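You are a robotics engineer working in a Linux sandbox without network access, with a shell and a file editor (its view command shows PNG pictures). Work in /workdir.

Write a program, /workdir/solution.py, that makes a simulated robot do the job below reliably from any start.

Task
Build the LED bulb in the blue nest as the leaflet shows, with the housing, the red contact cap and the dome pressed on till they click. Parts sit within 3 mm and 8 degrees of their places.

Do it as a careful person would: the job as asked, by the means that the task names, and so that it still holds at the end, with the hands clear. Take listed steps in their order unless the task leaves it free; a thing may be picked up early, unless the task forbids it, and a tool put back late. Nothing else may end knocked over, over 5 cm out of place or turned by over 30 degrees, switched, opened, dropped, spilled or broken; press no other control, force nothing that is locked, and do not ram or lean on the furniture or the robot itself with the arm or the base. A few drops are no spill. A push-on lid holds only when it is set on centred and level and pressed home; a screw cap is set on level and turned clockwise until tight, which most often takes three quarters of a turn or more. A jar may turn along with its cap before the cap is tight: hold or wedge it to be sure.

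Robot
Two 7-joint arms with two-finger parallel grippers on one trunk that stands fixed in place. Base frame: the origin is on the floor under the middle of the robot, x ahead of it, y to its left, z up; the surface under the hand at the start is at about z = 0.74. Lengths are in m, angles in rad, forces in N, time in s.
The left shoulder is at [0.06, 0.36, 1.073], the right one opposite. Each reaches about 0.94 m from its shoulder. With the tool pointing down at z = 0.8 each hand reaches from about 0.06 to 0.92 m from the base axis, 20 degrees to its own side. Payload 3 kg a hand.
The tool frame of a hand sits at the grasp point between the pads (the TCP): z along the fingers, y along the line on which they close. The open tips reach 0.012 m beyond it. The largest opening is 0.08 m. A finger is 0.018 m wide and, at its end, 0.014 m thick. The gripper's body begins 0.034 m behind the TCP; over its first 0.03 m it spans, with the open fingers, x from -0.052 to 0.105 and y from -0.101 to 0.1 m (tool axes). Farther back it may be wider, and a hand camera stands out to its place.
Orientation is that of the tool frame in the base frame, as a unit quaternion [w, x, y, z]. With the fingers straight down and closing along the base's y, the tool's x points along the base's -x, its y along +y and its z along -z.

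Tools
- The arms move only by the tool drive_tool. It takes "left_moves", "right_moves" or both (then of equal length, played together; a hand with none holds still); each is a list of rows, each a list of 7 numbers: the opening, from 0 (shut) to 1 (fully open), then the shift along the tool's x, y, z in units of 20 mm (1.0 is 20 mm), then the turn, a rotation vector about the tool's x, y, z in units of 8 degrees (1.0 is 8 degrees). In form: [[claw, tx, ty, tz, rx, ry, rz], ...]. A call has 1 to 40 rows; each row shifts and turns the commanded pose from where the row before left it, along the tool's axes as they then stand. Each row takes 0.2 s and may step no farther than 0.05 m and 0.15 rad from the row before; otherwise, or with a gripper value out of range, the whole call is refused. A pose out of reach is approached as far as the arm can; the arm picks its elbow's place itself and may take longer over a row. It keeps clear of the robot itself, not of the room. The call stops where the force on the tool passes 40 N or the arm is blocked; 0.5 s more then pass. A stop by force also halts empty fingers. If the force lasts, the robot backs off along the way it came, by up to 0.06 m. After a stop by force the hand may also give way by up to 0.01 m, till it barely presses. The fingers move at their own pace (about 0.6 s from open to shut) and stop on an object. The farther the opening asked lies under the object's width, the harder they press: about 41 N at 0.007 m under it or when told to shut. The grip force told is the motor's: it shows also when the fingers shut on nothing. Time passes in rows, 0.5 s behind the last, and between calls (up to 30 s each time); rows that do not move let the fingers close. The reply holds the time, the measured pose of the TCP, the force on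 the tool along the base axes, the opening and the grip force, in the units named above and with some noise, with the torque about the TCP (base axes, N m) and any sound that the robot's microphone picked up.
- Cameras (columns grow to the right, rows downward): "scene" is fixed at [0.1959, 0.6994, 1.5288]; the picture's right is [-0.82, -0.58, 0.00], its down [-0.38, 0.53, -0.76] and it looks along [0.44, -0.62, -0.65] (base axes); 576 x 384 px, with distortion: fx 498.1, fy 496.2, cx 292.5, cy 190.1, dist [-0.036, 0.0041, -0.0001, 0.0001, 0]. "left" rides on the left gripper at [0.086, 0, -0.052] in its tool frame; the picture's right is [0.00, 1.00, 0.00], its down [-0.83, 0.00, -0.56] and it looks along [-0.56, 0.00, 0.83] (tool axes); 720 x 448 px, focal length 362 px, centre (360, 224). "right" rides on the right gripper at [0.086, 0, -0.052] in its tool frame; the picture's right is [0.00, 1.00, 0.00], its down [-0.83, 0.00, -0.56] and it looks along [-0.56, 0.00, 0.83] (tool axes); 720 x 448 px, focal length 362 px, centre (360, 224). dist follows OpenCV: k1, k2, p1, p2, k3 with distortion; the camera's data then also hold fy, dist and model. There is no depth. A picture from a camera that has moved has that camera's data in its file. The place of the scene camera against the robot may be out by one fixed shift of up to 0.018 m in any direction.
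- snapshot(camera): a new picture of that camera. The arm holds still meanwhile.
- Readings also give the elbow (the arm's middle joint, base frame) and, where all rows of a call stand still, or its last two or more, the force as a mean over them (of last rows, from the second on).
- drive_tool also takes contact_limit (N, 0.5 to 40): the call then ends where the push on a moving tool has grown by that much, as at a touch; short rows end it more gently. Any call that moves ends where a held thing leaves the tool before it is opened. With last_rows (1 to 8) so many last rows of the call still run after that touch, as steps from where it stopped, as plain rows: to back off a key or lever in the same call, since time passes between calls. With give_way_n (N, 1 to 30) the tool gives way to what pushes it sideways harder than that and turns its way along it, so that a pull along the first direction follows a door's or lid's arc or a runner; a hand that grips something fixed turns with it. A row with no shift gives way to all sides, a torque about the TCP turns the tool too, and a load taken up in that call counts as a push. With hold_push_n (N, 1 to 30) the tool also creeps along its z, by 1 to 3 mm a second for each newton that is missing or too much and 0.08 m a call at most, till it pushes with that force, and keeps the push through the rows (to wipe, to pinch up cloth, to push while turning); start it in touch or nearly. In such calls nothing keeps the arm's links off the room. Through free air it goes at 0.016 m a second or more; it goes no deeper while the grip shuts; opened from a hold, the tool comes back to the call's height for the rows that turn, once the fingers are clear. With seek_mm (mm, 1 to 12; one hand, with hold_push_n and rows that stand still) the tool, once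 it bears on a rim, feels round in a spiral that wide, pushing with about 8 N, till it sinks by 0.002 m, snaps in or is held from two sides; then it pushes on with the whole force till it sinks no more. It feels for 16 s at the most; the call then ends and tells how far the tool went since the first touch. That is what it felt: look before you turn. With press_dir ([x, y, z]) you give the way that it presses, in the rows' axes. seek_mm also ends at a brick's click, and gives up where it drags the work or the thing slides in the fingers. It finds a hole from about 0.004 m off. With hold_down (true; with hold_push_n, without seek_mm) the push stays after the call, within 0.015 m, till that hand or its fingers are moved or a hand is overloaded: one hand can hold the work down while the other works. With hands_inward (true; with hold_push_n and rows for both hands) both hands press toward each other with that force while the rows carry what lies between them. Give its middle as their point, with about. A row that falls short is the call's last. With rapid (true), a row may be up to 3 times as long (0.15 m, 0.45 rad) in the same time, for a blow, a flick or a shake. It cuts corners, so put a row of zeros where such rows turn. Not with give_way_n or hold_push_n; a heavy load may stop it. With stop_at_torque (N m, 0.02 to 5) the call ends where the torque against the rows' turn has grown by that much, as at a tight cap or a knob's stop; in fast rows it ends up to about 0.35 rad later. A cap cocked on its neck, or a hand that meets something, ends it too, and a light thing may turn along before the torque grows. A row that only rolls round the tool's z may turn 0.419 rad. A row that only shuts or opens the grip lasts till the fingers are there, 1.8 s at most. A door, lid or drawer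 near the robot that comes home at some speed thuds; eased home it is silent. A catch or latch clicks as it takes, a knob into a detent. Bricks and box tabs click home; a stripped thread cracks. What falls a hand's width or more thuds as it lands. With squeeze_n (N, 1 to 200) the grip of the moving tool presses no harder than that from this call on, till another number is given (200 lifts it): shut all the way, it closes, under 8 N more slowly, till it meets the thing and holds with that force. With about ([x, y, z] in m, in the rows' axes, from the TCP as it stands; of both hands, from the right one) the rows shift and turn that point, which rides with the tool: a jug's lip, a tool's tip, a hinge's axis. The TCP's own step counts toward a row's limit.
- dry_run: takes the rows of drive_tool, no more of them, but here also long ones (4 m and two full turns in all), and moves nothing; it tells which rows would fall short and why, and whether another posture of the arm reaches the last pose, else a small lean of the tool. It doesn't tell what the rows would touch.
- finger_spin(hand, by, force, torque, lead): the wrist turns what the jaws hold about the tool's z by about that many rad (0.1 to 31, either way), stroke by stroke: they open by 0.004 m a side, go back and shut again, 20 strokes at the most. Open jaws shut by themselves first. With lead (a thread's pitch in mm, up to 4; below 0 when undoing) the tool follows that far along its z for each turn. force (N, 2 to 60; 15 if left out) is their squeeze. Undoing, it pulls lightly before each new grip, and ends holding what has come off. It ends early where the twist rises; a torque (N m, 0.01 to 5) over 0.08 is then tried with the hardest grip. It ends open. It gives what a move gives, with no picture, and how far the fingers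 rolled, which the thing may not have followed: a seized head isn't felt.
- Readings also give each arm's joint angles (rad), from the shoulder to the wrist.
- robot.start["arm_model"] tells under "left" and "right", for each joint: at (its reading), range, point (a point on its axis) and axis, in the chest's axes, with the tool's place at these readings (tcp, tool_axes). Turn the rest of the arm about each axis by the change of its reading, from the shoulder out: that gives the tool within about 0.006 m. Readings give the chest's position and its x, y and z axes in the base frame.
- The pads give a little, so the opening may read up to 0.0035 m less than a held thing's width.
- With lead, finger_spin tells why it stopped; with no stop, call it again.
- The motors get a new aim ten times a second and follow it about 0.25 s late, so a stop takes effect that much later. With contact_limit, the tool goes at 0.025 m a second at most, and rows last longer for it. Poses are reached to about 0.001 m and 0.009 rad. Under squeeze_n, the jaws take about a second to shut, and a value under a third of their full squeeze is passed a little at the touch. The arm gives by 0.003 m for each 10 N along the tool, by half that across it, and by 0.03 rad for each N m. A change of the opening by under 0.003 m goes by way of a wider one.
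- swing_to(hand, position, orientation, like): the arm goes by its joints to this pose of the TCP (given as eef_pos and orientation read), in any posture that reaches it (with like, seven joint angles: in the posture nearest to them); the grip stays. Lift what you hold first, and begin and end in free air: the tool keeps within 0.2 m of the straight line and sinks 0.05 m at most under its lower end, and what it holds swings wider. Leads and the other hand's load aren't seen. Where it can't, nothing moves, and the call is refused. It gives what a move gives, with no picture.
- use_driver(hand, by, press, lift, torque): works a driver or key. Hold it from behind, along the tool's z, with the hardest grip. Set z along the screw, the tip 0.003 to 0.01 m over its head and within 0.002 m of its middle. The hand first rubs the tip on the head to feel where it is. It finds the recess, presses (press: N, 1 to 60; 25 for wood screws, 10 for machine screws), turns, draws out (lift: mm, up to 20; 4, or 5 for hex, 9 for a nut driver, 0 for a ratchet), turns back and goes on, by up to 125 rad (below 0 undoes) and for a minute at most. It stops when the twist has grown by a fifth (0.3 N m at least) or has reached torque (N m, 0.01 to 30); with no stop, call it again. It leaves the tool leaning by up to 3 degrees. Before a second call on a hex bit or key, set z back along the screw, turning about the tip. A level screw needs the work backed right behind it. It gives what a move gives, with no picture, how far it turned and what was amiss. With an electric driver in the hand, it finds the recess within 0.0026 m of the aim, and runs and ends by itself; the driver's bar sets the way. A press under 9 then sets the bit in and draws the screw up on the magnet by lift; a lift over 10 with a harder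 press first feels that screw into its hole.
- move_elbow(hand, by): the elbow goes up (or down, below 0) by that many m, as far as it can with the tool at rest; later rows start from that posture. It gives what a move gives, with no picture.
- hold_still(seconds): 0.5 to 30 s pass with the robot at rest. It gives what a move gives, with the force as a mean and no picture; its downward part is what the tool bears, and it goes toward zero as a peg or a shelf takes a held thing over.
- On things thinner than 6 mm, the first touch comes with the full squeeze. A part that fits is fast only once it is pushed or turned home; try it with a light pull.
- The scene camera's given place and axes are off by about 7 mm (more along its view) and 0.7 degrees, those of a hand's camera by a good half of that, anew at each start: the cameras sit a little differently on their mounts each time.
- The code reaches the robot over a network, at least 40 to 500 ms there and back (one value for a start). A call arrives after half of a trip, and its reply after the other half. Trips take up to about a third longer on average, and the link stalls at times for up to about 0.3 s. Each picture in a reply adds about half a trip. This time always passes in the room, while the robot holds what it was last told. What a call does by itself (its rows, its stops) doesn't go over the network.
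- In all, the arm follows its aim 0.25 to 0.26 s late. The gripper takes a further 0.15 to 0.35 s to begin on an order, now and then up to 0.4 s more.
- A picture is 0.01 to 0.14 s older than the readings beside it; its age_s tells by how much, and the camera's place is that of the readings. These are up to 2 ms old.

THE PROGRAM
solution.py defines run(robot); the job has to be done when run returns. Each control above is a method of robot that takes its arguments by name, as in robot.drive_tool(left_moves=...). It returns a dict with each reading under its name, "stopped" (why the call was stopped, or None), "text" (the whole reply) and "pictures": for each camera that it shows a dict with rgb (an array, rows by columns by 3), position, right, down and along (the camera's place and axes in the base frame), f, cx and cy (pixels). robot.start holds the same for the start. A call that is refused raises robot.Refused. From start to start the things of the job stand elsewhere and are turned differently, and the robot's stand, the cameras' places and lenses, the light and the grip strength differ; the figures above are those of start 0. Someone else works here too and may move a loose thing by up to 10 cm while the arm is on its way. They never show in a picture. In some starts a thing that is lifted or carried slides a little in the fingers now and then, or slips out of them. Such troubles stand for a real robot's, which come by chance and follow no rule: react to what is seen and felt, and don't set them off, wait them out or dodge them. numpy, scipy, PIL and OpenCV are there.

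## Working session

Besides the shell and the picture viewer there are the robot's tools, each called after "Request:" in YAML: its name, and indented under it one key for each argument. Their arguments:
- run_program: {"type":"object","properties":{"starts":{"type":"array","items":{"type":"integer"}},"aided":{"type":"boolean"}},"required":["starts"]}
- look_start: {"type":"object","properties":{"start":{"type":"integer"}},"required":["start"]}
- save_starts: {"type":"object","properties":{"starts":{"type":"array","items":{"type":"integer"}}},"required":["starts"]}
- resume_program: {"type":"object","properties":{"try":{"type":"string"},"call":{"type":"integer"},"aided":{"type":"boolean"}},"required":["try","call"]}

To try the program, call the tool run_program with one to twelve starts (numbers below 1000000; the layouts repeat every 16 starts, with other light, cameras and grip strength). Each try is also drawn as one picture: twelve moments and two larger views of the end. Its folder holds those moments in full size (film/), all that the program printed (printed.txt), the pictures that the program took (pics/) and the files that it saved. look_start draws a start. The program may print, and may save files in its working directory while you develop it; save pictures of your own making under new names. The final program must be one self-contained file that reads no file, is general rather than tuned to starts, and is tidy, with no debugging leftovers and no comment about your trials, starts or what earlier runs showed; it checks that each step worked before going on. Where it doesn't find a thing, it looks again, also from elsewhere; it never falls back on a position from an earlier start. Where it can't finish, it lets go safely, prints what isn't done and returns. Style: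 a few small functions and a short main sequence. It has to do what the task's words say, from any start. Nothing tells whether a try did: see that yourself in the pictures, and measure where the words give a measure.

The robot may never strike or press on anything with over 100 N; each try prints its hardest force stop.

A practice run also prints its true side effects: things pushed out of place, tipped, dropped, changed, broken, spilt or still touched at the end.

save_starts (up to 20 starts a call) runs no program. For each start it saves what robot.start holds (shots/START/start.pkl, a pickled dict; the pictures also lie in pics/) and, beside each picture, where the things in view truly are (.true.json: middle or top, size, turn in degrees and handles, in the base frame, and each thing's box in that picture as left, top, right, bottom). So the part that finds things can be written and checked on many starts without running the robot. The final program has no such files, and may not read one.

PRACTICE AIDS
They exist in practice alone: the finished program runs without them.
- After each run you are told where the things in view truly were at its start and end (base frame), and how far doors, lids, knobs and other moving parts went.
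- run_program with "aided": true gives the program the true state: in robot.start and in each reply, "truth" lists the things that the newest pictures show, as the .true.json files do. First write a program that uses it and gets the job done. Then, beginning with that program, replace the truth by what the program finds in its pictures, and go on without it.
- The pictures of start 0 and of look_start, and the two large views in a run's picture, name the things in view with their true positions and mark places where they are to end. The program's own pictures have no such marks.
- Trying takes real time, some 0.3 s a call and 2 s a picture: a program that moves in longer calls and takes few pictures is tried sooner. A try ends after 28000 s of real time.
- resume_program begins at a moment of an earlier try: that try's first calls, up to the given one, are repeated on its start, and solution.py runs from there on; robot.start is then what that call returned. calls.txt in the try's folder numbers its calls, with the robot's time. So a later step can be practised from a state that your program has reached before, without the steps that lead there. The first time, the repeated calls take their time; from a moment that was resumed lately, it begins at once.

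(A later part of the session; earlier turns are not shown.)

```bash
cd /workdir; ls; ls src dev runs; cat src/a_base.py
```

```text
dev
pics
runs
shots
solution.py
src
start0
tmp
dev:
ba.py
ba2.py
ba3.py
ba4.py
collect.py
lib0.py
log.py
meas.py
off.py
t1.py

runs:
002_start1
003_start1
004_start2
005_start2
007_start2
008_start0
008_start1
008_start3
008_start4

src:
a_base.py
b_floor.py
"""Builds the LED bulb in the blue nest, in the leaflet's order.

The nest and all parts are bodies of revolution. They are located by fitting their outlines to the
edges in the hand cameras' pictures, after both cameras have been calibrated on the nest. Poses are
4 x 4 matrices; a part's frame has its origin at its foot and z along its axis.
"""
from functools import cached_property, lru_cache

import cv2
import numpy as np
from numpy.linalg import inv, norm
from scipy.spatial.transform import Rotation

MM, DEG = 1e-3, np.pi / 180
UP = np.array([0.0, 0.0, 1.0])
TABLE = 0.74


class Trouble(Exception):
    """An attempt did not work out."""


# ---------------------------------------------------------------------------------------- frames

def shift(x=0.0, y=0.0, z=0.0):
    pose = np.eye(4)
    pose[:3, 3] = x, y, z
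    return pose


def turn(x=0.0, y=0.0, z=0.0):
    pose = np.eye(4)
    pose[:3, :3] = Rotation.from_rotvec([x, y, z]).as_matrix()
    return pose


def apply(pose, points):
    return np.asarray(points) @ pose[:3, :3].T + pose[:3, 3]


def rotation_vector(start, end):
    """The turn from start to end, in start's axes."""
    return Rotation.from_matrix(start[:3, :3].T @ end[:3, :3]).as_rotvec()


def between(start, end, share):
    pose = start @ turn(*rotation_vector(start, end) * share)
    pose[:3, 3] += (end[:3, 3] - start[:3, 3]) * share
    return pose


def standing(point, axis=UP):
    """The frame at point that is leant from upright, the shortest way, till its z is axis."""
    heading = np.arctan2(axis[1], axis[0])
    lean = np.arccos(np.clip(axis[2], -1, 1))
    return shift(*point) @ turn(-np.sin(heading) * lean, np.cos(heading) * lean)


def tilt(pose):
    return np.arccos(np.clip(pose[2, 2], -1, 1))


def grid(*axes):
    return np.stack(np.meshgrid(*axes, indexing="ij"), -1).reshape(-1, len(axes))


DOWN = turn(y=np.pi)
CAMERA_MOUNT = shift(0.086, 0, -0.052) @ turn(y=-34 * DEG) @ turn(z=90 * DEG)


# ----------------------------------------------------------------------------------------- parts

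class Part:
    """A body of revolution; lengths are given in mm.

    profile: (radius, height) corners, counter-clockwise; a third entry marks a visible crease.
    seat: height of its foot over the table in the finished bulb.
    mouth: height of its foot over the table when it first meets the part it goes on.
    grip: height on the part and diameter at which the fingertips' ends lie.
    """

    def __init__(self, name, profile, seat=0, mouth=0, grip=(0, 0), goes_on=None, clicks=False, colour=None):
        self.name, self.goes_on, self.clicks, self.colour = name, goes_on, clicks, colour
        self.profile = np.array([corner[:2] for corner in profile]) * MM
        self.creases = np.array([len(corner) > 2 for corner in profile])
        self.seat, self.mouth = seat * MM, mouth * MM
        self.grip_height, self.grip_width = np.array(grip) * MM
        self.radius, self.height = self.profile.max(0)

    @cached_property
    def surface(self):
        """Points all over the part."""
        ends = zip(self.profile, np.roll(self.profile, -1, 0))
        rings = np.vstack([np.linspace(a, b, 1 + int(norm(b - a) / 0.005), endpoint=False) for a, b in ends])
        return np.vstack([ring_points(r, z, circle(max(r, MM), 0.004)) for r, z in rings])


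def circle(radius, spacing):
    """Angles that divide a circle into arcs about that long."""
    return np.linspace(0, 2 * np.pi, 2 * int(np.pi * radius / spacing + 1), endpoint=False)


def ring_points(r, z, angle):
    return np.stack(np.broadcast_arrays(r * np.cos(angle), r * np.sin(angle), z), -1)


C = "crease"
NEST = Part("nest", [(0, 10), (24, 10, C), (24, 30, C), (23, 31, C), (15, 31, C), (13.5, 29.5, C), (13.5, 21),
                     (5, 14), (0, 14)], colour="blue")
SHELL = Part("screw shell", [(0, 0), (4.5, 0), (4.9, 2.3), (11.6, 6.6), (13.1, 9.7), (13, 22.6), (13.1, 26, C),
                             (11.7, 26, C), (11.7, 9), (0, 9)], 14, 26, (18.5, 26), NEST)
HOUSING = Part("housing", [(0, 0), (10.4, 0), (11.5, 1.3), (11.5, 9), (13.5, 9), (14.4, 14.3), (17.2, 21.2),
                           (21.9, 27.6), (26.5, 34.2), (26.5, 42, C), (24.9, 42), (24.9, 47), (24.2, 48.2),
                           (23.2, 48.2, C), (23.2, 42), (20.5, 42, C), (9.5, 18), (9.5, 2), (0, 2)],
               31, 40, (29, 53), SHELL, clicks=True)
DRIVER = Part("driver", [(0, 0), (8, 0), (9.2, 1.5), (9.2, 22.4, C), (4.2, 22.4), (4.2, 66.2, C), (2.9, 68),
                         (0, 68)], 33, 52, (49, 8.4), HOUSING, colour="yellow")
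SINK = Part("heat sink", [(4.7, 0, C), (22, 0, C), (22, 13, C), (7, 13, C), (7, 16), (6, 17, C), (4.7, 17, C)],
            73, 101, (7.5, 44), DRIVER)
BOARD = Part("diode board", [(7.3, 0, C), (21, 0), (21, 1.6, C), (10, 1.6, C), (10, 8.9, C), (7.3, 8.9, C)],
             86, 90, (3, 20), SINK)
CAP = Part("contact cap", [(0, 7), (4.3, 7), (4.3, 1), (5.3, 0, C), (9, 0, C), (9, 10, C), (8, 11, C), (0, 11)],
           95, 101, (1.5, 18), BOARD, clicks=True, colour="red")
DOME = Part("dome", [(0, 39.5), (18, 32), (25.2, 14), (25.2, 0, C), (26.8, 0, C), (27.4, 7)]
            + [(27.6 * np.cos(a), 14.3 + 27.4 * np.sin(a)) for a in np.linspace(0, np.pi / 2, 9)],
            73, 79, (1.5, 55), HOUSING, clicks=True)
STEPS = (SHELL, HOUSING, DRIVER, SINK, BOARD, CAP, DOME)


@lru_cache(None)
def section(part, stack):
    """Where the part, and the stack that it sits in, is solid: cells of 0.1 mm by height (+ 0.1 m) and radius."""
    solid = np.zeros((2400, 300), np.uint8)
    for other in {part, *stack}:
        corners = (other.profile + [0, other.seat - part.seat + 0.1]) * 1e4
        cv2.fillPoly(solid, [corners.round().astype(np.int32)], 1)
    return cv2.erode(solid, np.ones((3, 3), np.uint8), borderValue=1) > 0


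@lru_cache(4096)
def outline_from(part, stack, distance, elevation, spacing):
    """Points and tangents of the creases and silhouettes that show from an eye in the part's x-z plane."""
    eye = np.array([distance * np.cos(elevation), 0, distance * np.sin(elevation) + part.height / 2])
    sides = np.roll(part.profile, -1, 0) - part.profile
    points, tangents = [], []
    for (r, z), crease, before, (dr, dz) in zip(part.profile, part.creases, np.roll(sides, 1, 0), sides):
        if r > MM:
            angle = circle(r, spacing)
            out, above = eye[0] * np.cos(angle) - r, eye[2] - z
            brow = (out * dz - above * dr) * (out * before[1] - above * before[0]) < 0
            angle = angle[crease | (brow & (before[0] * dz > before[1] * dr))]
            points.append(ring_points(r, z, angle))
            tangents.append(ring_points(1, 0, angle + np.pi / 2))
        grazing = dz * r + dr * (eye[2] - z)
        if dz > 0 and abs(grazing) < dz * eye[0]:
            count = round(np.hypot(dr, dz) / spacing)
            along = (np.arange(count) + 0.5) / max(count, 1)
            for angle in np.arccos(grazing / (dz * eye[0])) * np.array([1, -1]):
                points.append(ring_points(r + along * dr, z + along * dz, angle))
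                tangents.append(ring_points(dr + 0 * along, dz, angle) / np.hypot(dr, dz))
    points, tangents = np.vstack(points), np.vstack(tangents)
    sight = (eye - points) / norm(eye - points, axis=1)[:, None]
    rays = points[:, None] + sight[:, None] * np.arange(0.7 * MM, 0.07, 0.6 * MM)[:, None]
    rows = np.clip((rays[..., 2] + 0.1) * 1e4 + 0.5, 0, 2399).astype(int)
    columns = np.clip(np.hypot(rays[..., 0], rays[..., 1]) * 1e4 + 0.5, 0, 299).astype(int)
    shows = ~section(part, stack)[rows, columns].any(1)
    return points[shows], tangents[shows]


def outline(part, eye, stack=(), spacing=1.2 * MM):
    """The same for an eye anywhere in the part's frame; wide spacings take rounder viewpoints."""
    x, y, z = eye - UP * part.height / 2
    step = spacing / MM * 1.2 * DEG
    distance = 1.25 ** round(np.log(norm([x, y, z])) / np.log(1.25))
    elevation = round(np.arctan2(z, np.hypot(x, y)) / step) * step
    points, tangents = outline_from(part, stack, distance, elevation, spacing)
    heading = turn(z=np.arctan2(y, x))
    return apply(heading, points), apply(heading, tangents)


# ------------------------------------------------------------------------------------------ hand

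def hand_boxes(opening, closing_to=None):
    """The hand as boxes in the tool frame: rows of x from, x to, |y| from, |y| to, z from, z to."""
    outer = opening / 2
    inner = outer if closing_to is None else closing_to / 2
    return np.array([(-0.009, 0.009, inner, outer + 0.014, -0.008, 0.012),            # fingertips
                     (-0.0105, 0.0105, inner + 0.007, outer + 0.020, -0.017, -0.008),  # fingers
                     (-0.0105, 0.0105, inner + 0.012, outer + 0.027, -0.036, -0.017),
                     (-0.026, 0.026, -1, 0.102, -0.10, -0.030),                        # body
                     (-0.054, 0.0, -1, 0.020, -0.10, -0.046),
                     (0.0, 0.120, -1, 0.020, -0.10, -0.040),                           # camera
                     (-0.070, 0.070, -1, 0.100, -0.16, -0.100)])                       # wrist


class Arm:
    """One arm with its gripper and camera."""

    def __init__(self, robot, side):
        self.robot, self.side = robot, side
        self.sign = 1 if side == "left" else -1
        self.mount = CAMERA_MOUNT
        self.read(robot.start)
        self.aim = self.pose
        self.claw = 1.0
        self.clicked = False

    def read(self, reply):
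        w, x, y, z = reply[f"{self.side}_orientation"]
        self.pose = shift(*reply[f"{self.side}_eef_pos"]) @ turn(*Rotation.from_quat([x, y, z, w]).as_rotvec())
        self.opening = reply[f"{self.side}_grip_width"]

    def rows(self, path):
        """Rows for a path of (pose, longest step) legs."""
        rows, here = [], self.aim
        for goal, step in path:
            rotation = rotation_vector(here, goal)
            count = int(max(norm(goal[:3, 3] - here[:3, 3]) / step, norm(rotation) / min(0.14, 10 * step))) + 1
            for i in range(count):
                move = between(here, goal, i / count)[:3, :3].T @ (goal[:3, 3] - here[:3, 3]) / count
                rows.append([self.claw, *(move / 0.02).tolist(), *(rotation / count / (8 * DEG)).tolist()])
            here = goal
        return rows

    def follow(self, *path, **options):
        """Drives along the path; tells whether it got through without a stop."""
        rows, stopped = self.rows(path), None
        while rows and not stopped:
            reply = self.robot.drive_tool(**{f"{self.side}_moves": rows[:40]}, **options)
            rows, stopped = rows[40:], reply["stopped"]
            self.read(reply)
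            self.clicked |= any(line.startswith("heard") and ("snap" in line or "click" in line)
                                for line in reply["text"].splitlines())
        goal = path[-1][0]
        arrived = not stopped and norm((self.pose - goal)[:3, 3]) < 0.006 and norm(rotation_vector(self.pose, goal)) < 0.04
        self.aim = between(goal, self.pose, 0.5) if arrived else self.pose
        return arrived

    def set_opening(self, width):
        self.claw = float(np.clip(width / 0.08, 0, 1))
        self.read(self.robot.drive_tool(**{f"{self.side}_moves": [[self.claw, 0, 0, 0, 0, 0, 0]]}))

    def look(self):
        reply = self.robot.snapshot(camera=self.side)
        self.read(reply)
        return View(self, reply["pictures"][self.side])


# -------------------------------------------------------------------------------------- pictures

class View:
    """A hand camera's picture and where it was taken."""

    BORDER = 300

    def __init__(self, arm, picture):
        self.arm, self.tool, self.opening = arm, arm.pose, arm.opening
        self.image = cv2.GaussianBlur(picture["rgb"].astype(np.float32), (0, 0), 0.7)
        self.focal, self.centre = picture["f"], np.array([picture["cx"], picture["cy"]]) - 0.5

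    @property
    def camera(self):
        return self.tool @ self.arm.mount

    def project(self, points):
        """Pixels of points that are given in the camera's frame."""
        return points[..., :2] / np.maximum(points[..., 2:], 0.01) * self.focal + self.centre

    def pixels(self, points):
        return self.project(apply(inv(self.camera), points))

    def sample(self, layer, points):
        """A layer's values at these points, and whether the points are in sight."""
        u, v = np.clip(self.pixels(points).round(), 0, np.array(layer.shape[1::-1]) - 1).astype(int).T
        return layer[v, u], self.unblocked[v, u]

    @cached_property
    def unblocked(self):
        """The pixels that lie off the picture's rim and well clear of the fingers."""
        free = np.zeros(self.image.shape[:2], np.uint8)
        free[3:-3, 3:-3] = 1
        for box in hand_boxes(self.opening)[:3] + np.array([-1, 1, -1, 1, -1, 1]) * 0.005:
            for side in (1, -1):
                corners = apply(inv(self.arm.mount), grid(box[:2], side * box[2:4], box[4:]))
                cv2.fillConvexPoly(free, cv2.convexHull(self.project(corners).astype(np.int32)), 0)
        return free > 0

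    @cached_property
    def colours(self):
        r, g, b = np.moveaxis(self.image, 2, 0)
        return {"mat": (r < 0.74 * g) & (b < g), "blue": (b > 1.2 * g) & (b > 1.4 * r + 5),
                "red": (r > 1.35 * g + 8) & (r > 1.35 * b), "yellow": (b < 0.6 * r - 8) & (g > 0.7 * r)}

    @cached_property
    def evidence(self):
        """Per edge direction and pixel (with a border): above 0 near such an edge, below 0 elsewhere."""
        gx, gy = (cv2.Sobel(self.image, -1, *order) / 8 for order in ((1, 0), (0, 1)))
        tensor = (gx * gx - gy * gy + 2j * gx * gy).sum(2)
        size, angle = np.sqrt(abs(tensor)), np.angle(tensor) / 2
        v, u = np.indices(size.shape, np.float32)
        ahead, behind = (cv2.remap(size, u + s * np.cos(angle), v + s * np.sin(angle), cv2.INTER_LINEAR) for s in (1, -1))
        edge = edge_weight(size) * (size >= np.maximum(ahead, behind))
        slack = 1.3 * MM * self.focal / (self.camera[2, 3] - TABLE)
        disc = cv2.getStructuringElement(cv2.MORPH_ELLIPSE, (2 * round(slack) + 1,) * 2)
        layers = []
        for direction in np.arange(8) * np.pi / 8:
            layer = cv2.dilate(edge * np.clip(3 * np.cos(2 * (angle - direction)) - 1.6, 0, 1).astype(np.float32), disc)
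            layers.append((cv2.GaussianBlur(layer, (0, 0), 0.6 * slack) - 0.3) * self.unblocked)
        return np.pad((np.array(layers) * 127).astype(np.int8), ((0, 0), (self.BORDER,) * 2, (self.BORDER,) * 2))

    def outline(self, part, placed, stack=(), spacing=1.2 * MM):
        """Points of a part's outline that the fingers don't hide, with their pixels and the normals there.

        placed is the part's pose in the camera's frame.
        """
        points, tangents = outline(part, inv(placed)[:3, 3], stack, spacing)
        pixels = self.project(apply(placed, points))
        along = self.project(apply(placed, points + 1e-4 * tangents)) - pixels
        normals = along[:, ::-1] * [-1, 1] / (norm(along, axis=1)[:, None] + 1e-12)
        keep = (pixels > 4).all(1) & (pixels < np.array(self.image.shape[1::-1]) - 5).all(1)
        keep &= ~self.behind_fingers(apply(self.arm.mount @ placed, points))
        return points[keep], pixels[keep], normals[keep]

    def behind_fingers(self, points):
        """For points in the tool frame."""
        eye = self.arm.mount[:3, 3]
        mirror = np.where(points[:, 1:2] < 0, [1, -1, 1], 1)
        boxes = hand_boxes(self.opening)[:3, None] + np.array([-1, 1, -1, 1, -1, 1]) * MM
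        eye, sight = eye * mirror, (points - eye) * mirror + 1e-12
        low, high = (boxes[..., 0::2] - eye) / sight, (boxes[..., 1::2] - eye) / sight
        enter, leave = np.minimum(low, high).max(2), np.maximum(low, high).min(2)
        return ((enter < leave) & (enter < 1)).any(0)

    def nearest_edges(self, pixels, normals, reach):
        """How far along each normal an edge of that direction lies, and how clear it is (0 to 1)."""
        offsets = np.arange(-reach - 1, reach + 1.01, 0.25)
        line = pixels[:, None] + offsets[:, None] * normals[:, None]
        along = normals[:, None, ::-1] * [1, -1]
        strips = [cv2.remap(self.image, (line + side * along).astype(np.float32), None, cv2.INTER_CUBIC)
                  for side in (-1, 0, 1)]
        middle = sum(strips) / 3
        across = norm(middle[:, 4:] - middle[:, :-4], axis=2)
        slant = norm(strips[2] - strips[0], axis=2)[:, 3:-3] / 2
        before, here, after = across[:, :-2], across[:, 1:-1], across[:, 2:]
        offsets = offsets[3:-3]
        peaks = (here >= before) & (here > after) & (slant < 0.5 * here)
        merit = peaks * np.sqrt(here) * np.exp(-(offsets / reach) ** 2)
        best = np.arange(len(pixels)), merit.argmax(1)
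        bend = np.minimum(before[best] - 2 * here[best] + after[best], -1e-6)
        fine = np.clip((before[best] - after[best]) / bend / 8, -0.25, 0.25)
        return offsets[best[1]] + fine, edge_weight(here[best]) * peaks[best]


def edge_weight(contrast):
    return np.clip((contrast - 3) / 7, 0, 1)


# --------------------------------------------------------------------------------------- fitting

def least_squares(residuals, x, spread, scale, rounds=2):
    """Robust Gauss-Newton steps from x; spread tells how far from 0 each unknown may be expected."""
    for _ in range(rounds):
        error = residuals(x)
        slopes = np.array([(residuals(x + 1e-6 * unit) - error) / 1e-6 for unit in np.eye(len(x))])
        weights = 1 / (1 + (error / scale) ** 2)
        prior = 4 / np.square(spread)
        x = x - np.linalg.solve(slopes * weights @ slopes.T + np.diag(prior), slopes @ (weights * error) + prior * x)
    return x


def fit_edges(part, views, placed, x, spread, reaches, stack=()):
    """Adjusts x till the part, at placed(x, view) in each camera's frame, lies on the pictures' edges.

    reaches tells, round by round, how far from the outline (in m) edges are looked for.
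    """
    for reach in reaches:
        matches = []
        for view in views:
            pose = placed(x, view)
            points, pixels, normals = view.outline(part, pose, stack)
            if len(points):
                span = max(1.5, reach * view.focal / norm(pose[:3, 3]))
                offsets, weights = view.nearest_edges(pixels, normals, span)
                matches.append((view, points, normals, (pixels * normals).sum(1) + offsets, weights, span))
        if matches:
            scale = np.concatenate([np.full(len(m[1]), m[5] / 3) for m in matches])
            x = least_squares(lambda x: np.concatenate(
                [weights * ((view.project(apply(placed(x, view), points)) * normals).sum(1) - target)
                 for view, points, normals, target, weights, _ in matches]), x, spread, scale)
    return x


def refine(part, pose, views, stack=(), spread=(0.02, 0.02, 0.02, 0.5, 0.5), reach=2.5 * MM):
    """The pose near the given one that fits the pictures best."""
    middle = shift(z=part.height / 2)

    def moved(x):
        return pose @ middle @ shift(*x[:3]) @ turn(*x[3:]) @ inv(middle)

    return moved(fit_edges(part, views, lambda x, view: inv(view.camera) @ moved(x), np.zeros(5), spread,
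                           reach * np.array([1, 0.8, 0.55, 0.35, 0.2]), stack))


def support(part, pose, views, stack=()):
    """For each point of the part's outlines in these views: how well an edge bears it out (0 to 1)."""
    borne = [np.zeros(0)]
    for view in views:
        points, pixels, normals = view.outline(part, inv(view.camera) @ pose, stack)
        if len(points):
            offsets, weights = view.nearest_edges(pixels, normals, 1.5)
            borne.append(weights * np.exp(-(offsets / 1.2) ** 4))
    return np.concatenate(borne)


def match(part, pose, views, stack=()):
    """The share of the outline that the pictures bear out."""
    borne = support(part, pose, views, stack)
    return borne.sum() / max(len(borne), 30)
```

```bash
cd /workdir; cat src/b_floor.py; echo ------; cat dev/log.py; echo ------; cat dev/collect.py; echo ------; cat dev/off.py; echo -----; cat dev/t1.py
```

```text
# ----------------------------------------------------------------------------- map of the table

CELL = 0.003
MAP_X, MAP_Y = np.arange(0.28, 1.16, CELL), np.arange(-0.70, 0.80, CELL)
CELLS = grid(MAP_X, MAP_Y)
SURVEY = ((0.46, 0.36), (0.70, 0.36), (0.70, 0.12), (0.46, 0.12))


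def colour_map(views, colour, height):
    """For each cell at that height over the table, the share of the views that show the colour there."""
    points = np.c_[CELLS, np.full(len(CELLS), TABLE + height)]
    shown, seen = np.array([view.sample(view.colours[colour], points) for view in views]).swapaxes(0, 1)
    share = np.where(seen.any(0), (shown & seen).sum(0) / np.maximum(seen.sum(0), 1), np.nan)
    return share.reshape(len(MAP_X), len(MAP_Y)).astype(np.float32)


def find_block(layer, depth, width, yaws, band=0.012):
    """The pose on the table of the rectangle with the most of the layer in it and the least around it."""
    half = int(np.hypot(depth, width) / 2 / CELL) + 6
    near = grid(*[np.arange(-half, half + 1) * CELL] * 2, [0])
    best = -np.inf, None
    for yaw in yaws:
        beyond = (abs(apply(turn(z=-yaw), near)[:, :2]) - [depth / 2, width / 2]).max(1)
        inside, around = np.clip(0.5 - beyond / CELL, 0, 1), np.clip(0.5 + (band - beyond) / CELL, 0, 1)
        kernel = inside / inside.sum() - (around - inside) / (around - inside).sum()
        score = cv2.filter2D(layer, -1, kernel.reshape(2 * half + 1, -1), borderType=cv2.BORDER_CONSTANT)
        if score.max() > best[0]:
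            best = score.max(), shift(*CELLS[score.argmax()], TABLE) @ turn(z=yaw)
    return best


def calibrate(arm, views, nest):
    """Fits the camera's mount and the nest's place to views of the nest; returns the nest's pose."""
    def placed(x, view):
        return inv(view.tool @ CAMERA_MOUNT @ shift(*x[:3]) @ turn(*x[3:6])) @ shift(*x[6:]) @ nest

    middle = UP * 0.0205
    spots = {view: blue_spot(view, apply(nest, middle)) for view in views}
    views = [view for view in views if spots[view] is not None]
    if len(views) < 3:
        raise Trouble("the nest is not in sight")
    spread = np.array([0.005] * 3 + [0.008] * 3 + [0.02, 0.02, 0.001])
    x = least_squares(lambda x: np.concatenate([view.project(apply(placed(x, view), middle)) - spots[view]
                                                for view in views]), np.zeros(9), spread, 4, rounds=5)
    x = fit_edges(NEST, views, placed, x, spread, np.array([3, 2.5, 2, 1.5, 1, 0.7, 0.5, 0.5]) * MM)
    arm.mount = CAMERA_MOUNT @ shift(*x[:3]) @ turn(*x[3:6])
    return shift(*x[6:]) @ nest


def blue_spot(view, point):
    """The middle of the blue patch that shows about this point, if it is wholly in sight."""
    size = NEST.radius * view.focal / norm(point - view.camera[:3, 3])
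    patches, _ = cv2.findContours(view.colours["blue"].astype(np.uint8), cv2.RETR_EXTERNAL, cv2.CHAIN_APPROX_SIMPLE)
    for hull in map(cv2.convexHull, patches):
        moments = cv2.moments(hull)
        if 2 < moments["m00"] / size ** 2 < 8 and view.unblocked[hull[:, 0, 1], hull[:, 0, 0]].all():
            spot = np.array([moments["m10"], moments["m01"]]) / moments["m00"]
            if norm(spot - view.pixels(point)) < size:
                return spot
    return None


def viewing(point, yaw, pitch, distance):
    """The tool pose whose camera faces the point; pitch leans the view towards the horizontal."""
    return shift(*point) @ turn(z=yaw) @ turn(y=-pitch) @ DOWN @ shift(-0.086, 0, 0.052) @ shift(
        *-distance * CAMERA_MOUNT[:3, 2])
------


import pickle, time
np.set_printoptions(precision=2, suppress=True, linewidth=200)
LOG=[]; TAG=['']
_look=Arm.look
def look(self):
    reply = self.robot.snapshot(camera=self.side); self.read(reply)
    LOG.append(dict(tag=TAG[0],side=self.side,pose=self.pose,opening=self.opening,mount=self.mount,pic=reply['pictures'][self.side],truth=reply.get('truth'),clock=reply['clock']))
    return View(self, reply["pictures"][self.side])
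Arm.look=look
------
def run(robot):
    try: collect(robot)
    finally: pickle.dump(LOG,open('views.pkl','wb'))
def collect(robot):
    arms=[Arm(robot,'right'),Arm(robot,'left')]
    park=lambda A: shift(0.42,0.40*A.sign,1.02)@DOWN
    arms[1].follow((park(arms[1]),.049))
    views=[]; TAG[0]='survey'
    for A in arms:
        for x,y in SURVEY:
            A.follow((viewing((x,y*A.sign,1.10),0,-20*DEG,0),.049)); views.append(A.look())
        if A.sign<0: A.follow((park(A),.049))
    s,nest=find_block(np.nan_to_num(colour_map(views,'blue',0.02)),.043,.043,[0])
    print('nest',s,nest[:3,3]*1000)
    T={}
    for l in LOG:
        for t in l['truth']: T[t['name']]=t
    for A in arms[::-1]:
        TAG[0]='nest'; own=[v for v in views if v.arm is A]; c=nest[:3,3]+[0,0,.02]
        A.follow((shift(c[0]-.03,c[1],.93)@DOWN,.049))
        for yaw,pitch,d in ((45,-10,.17),(0,15,.2),(-55,0,.16)):
            ok=A.follow((viewing(c,yaw*DEG*A.sign,pitch*DEG,d),.049)); own.append(A.look()); print(ok,end=' ')
        n=calibrate(A,own,nest); print(A.side,n[:3,3]*1000,(inv(CAMERA_MOUNT)@A.mount)[:3,3]*1000,rotation_vector(CAMERA_MOUNT,A.mount)/DEG,match(NEST,n,own[-3:]))
        k=0
        for name,t in sorted(T.items(),key=lambda t:t[1]['centre'][1]*A.sign):
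            c=np.array(t['centre'])
            if 'holder' in name or name=='leaflet' or c[1]*A.sign<0: continue
            if t['tilt']==0 and hash((round(c[0]*1000),round(c[1]*1000)))%3: continue
            TAG[0]=name; k+=1
            for yaw in ((-40,40) if k%2 else (40,-40)):
                A.follow((viewing(c,yaw*DEG,0,.18),.049)); A.look()
        for goal in (shift(1.2,0,.8)@DOWN,shift(.6,0,.8)@DOWN,shift(.4,.2*A.sign,.8)@turn(z=1.5*A.sign)@turn(y=-.6)@DOWN):
            r=robot.dry_run(**{A.side+'_moves':A.rows([(goal,.2)])[:40]}); print({k:v for k,v in r.items() if not k.startswith(('left','right','chest','truth','pictures'))})
        A.follow((shift(*A.pose[:2,3],.95)@DOWN,.049),(park(A),.049))
------
"""offline helpers"""
import pickle,glob,sys,time,types,json
src=''.join(open(f).read() for f in sorted(glob.glob('/workdir/src/[a-z]_*.py')))
exec(compile(src,'src','exec'),globals())
np.set_printoptions(precision=2, suppress=True, linewidth=200)
class FakeArm:
    def __init__(s,side): s.side=side; s.sign=1 if side=='left' else -1; s.mount=CAMERA_MOUNT
def load(f,calibrated=False):
    arms={s:FakeArm(s) for s in ('left','right')}; V=[]
    for l in pickle.load(open(f,'rb')):
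        if isinstance(l,tuple):
            P=np.eye(4); P[:3,:3]=l[4]; P[:3,3]=l[3]; l=dict(tag=l[0],side=l[2],pose=P,opening=.08,pic=l[5],truth=None,mount=CAMERA_MOUNT)
        A=arms[l['side']]; A.pose=l['pose']; A.opening=l['opening']
        v=View(A,l['pic']); v.tag=l['tag']; v.truth=l['truth']; v.rgb=l['pic']['rgb']; V.append(v)
        if calibrated: A.mount=l['mount']
    return arms,V
def overlay(v,part,pose,stack=(),size=300,half=None):
    pts,px,n=v.outline(part,inv(v.camera)@pose,stack)
    c=v.pixels(apply(pose,UP*part.height/2)); half=half or max(20,1.35*max(part.radius,part.height/2)*v.focal/norm(pose[:3,3]-v.camera[:3,3]))
    z=size/2/half; M=np.array([[-z,0,size/2+z*c[0]],[0,-z,size/2+z*c[1]]])
    t=cv2.warpAffine(v.rgb[:,:,::-1].copy(),M,(size,size),flags=cv2.INTER_CUBIC)
    if len(px):
        o,w=v.nearest_edges(px,n,1.5); s=w*np.exp(-(o/1.2)**4)
        for p,k in zip(px@M[:,:2].T+M[:,2],s): cv2.circle(t,(int(p[0]*16),int(p[1]*16)),14,(255,0,255) if k>.5 else (0,0,255),-1,cv2.LINE_AA,4)
    return t
def sheet(tiles,cols,f='tmp/a.png'):
    tiles=list(tiles); tiles+= [tiles[0]*0]*(-len(tiles)%cols)
    cv2.imwrite(f,np.vstack([np.hstack(tiles[i:i+cols]) for i in range(0,len(tiles),cols)]))
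-----
from off import *
for s in (0,1,3,4):
    arms,V=load(f'runs/008_start{s}/close.pkl'); t=time.time()
    sc,n=find_block(np.nan_to_num(colour_map(V,'blue',0.02)),.043,.043,[0]); print(sc,n[:3,3],time.time()-t)
arms,V=load('runs/005_start2/close.pkl')
for side,A in arms.items():
    W=[v for v in V if v.tag=='nest' and v.arm is A]; t=time.time()
    for sub in (W,[W[1],W[3],W[5],W[7]]):
        A.mount=CAMERA_MOUNT
        n=calibrate(A,sub,shift(.593,.104,.74)); print(n[:3,3]*1000,A.mount[:3,3]*1000,rotation_vector(CAMERA_MOUNT,A.mount)/DEG,match(NEST,n,W),time.time()-t)
```

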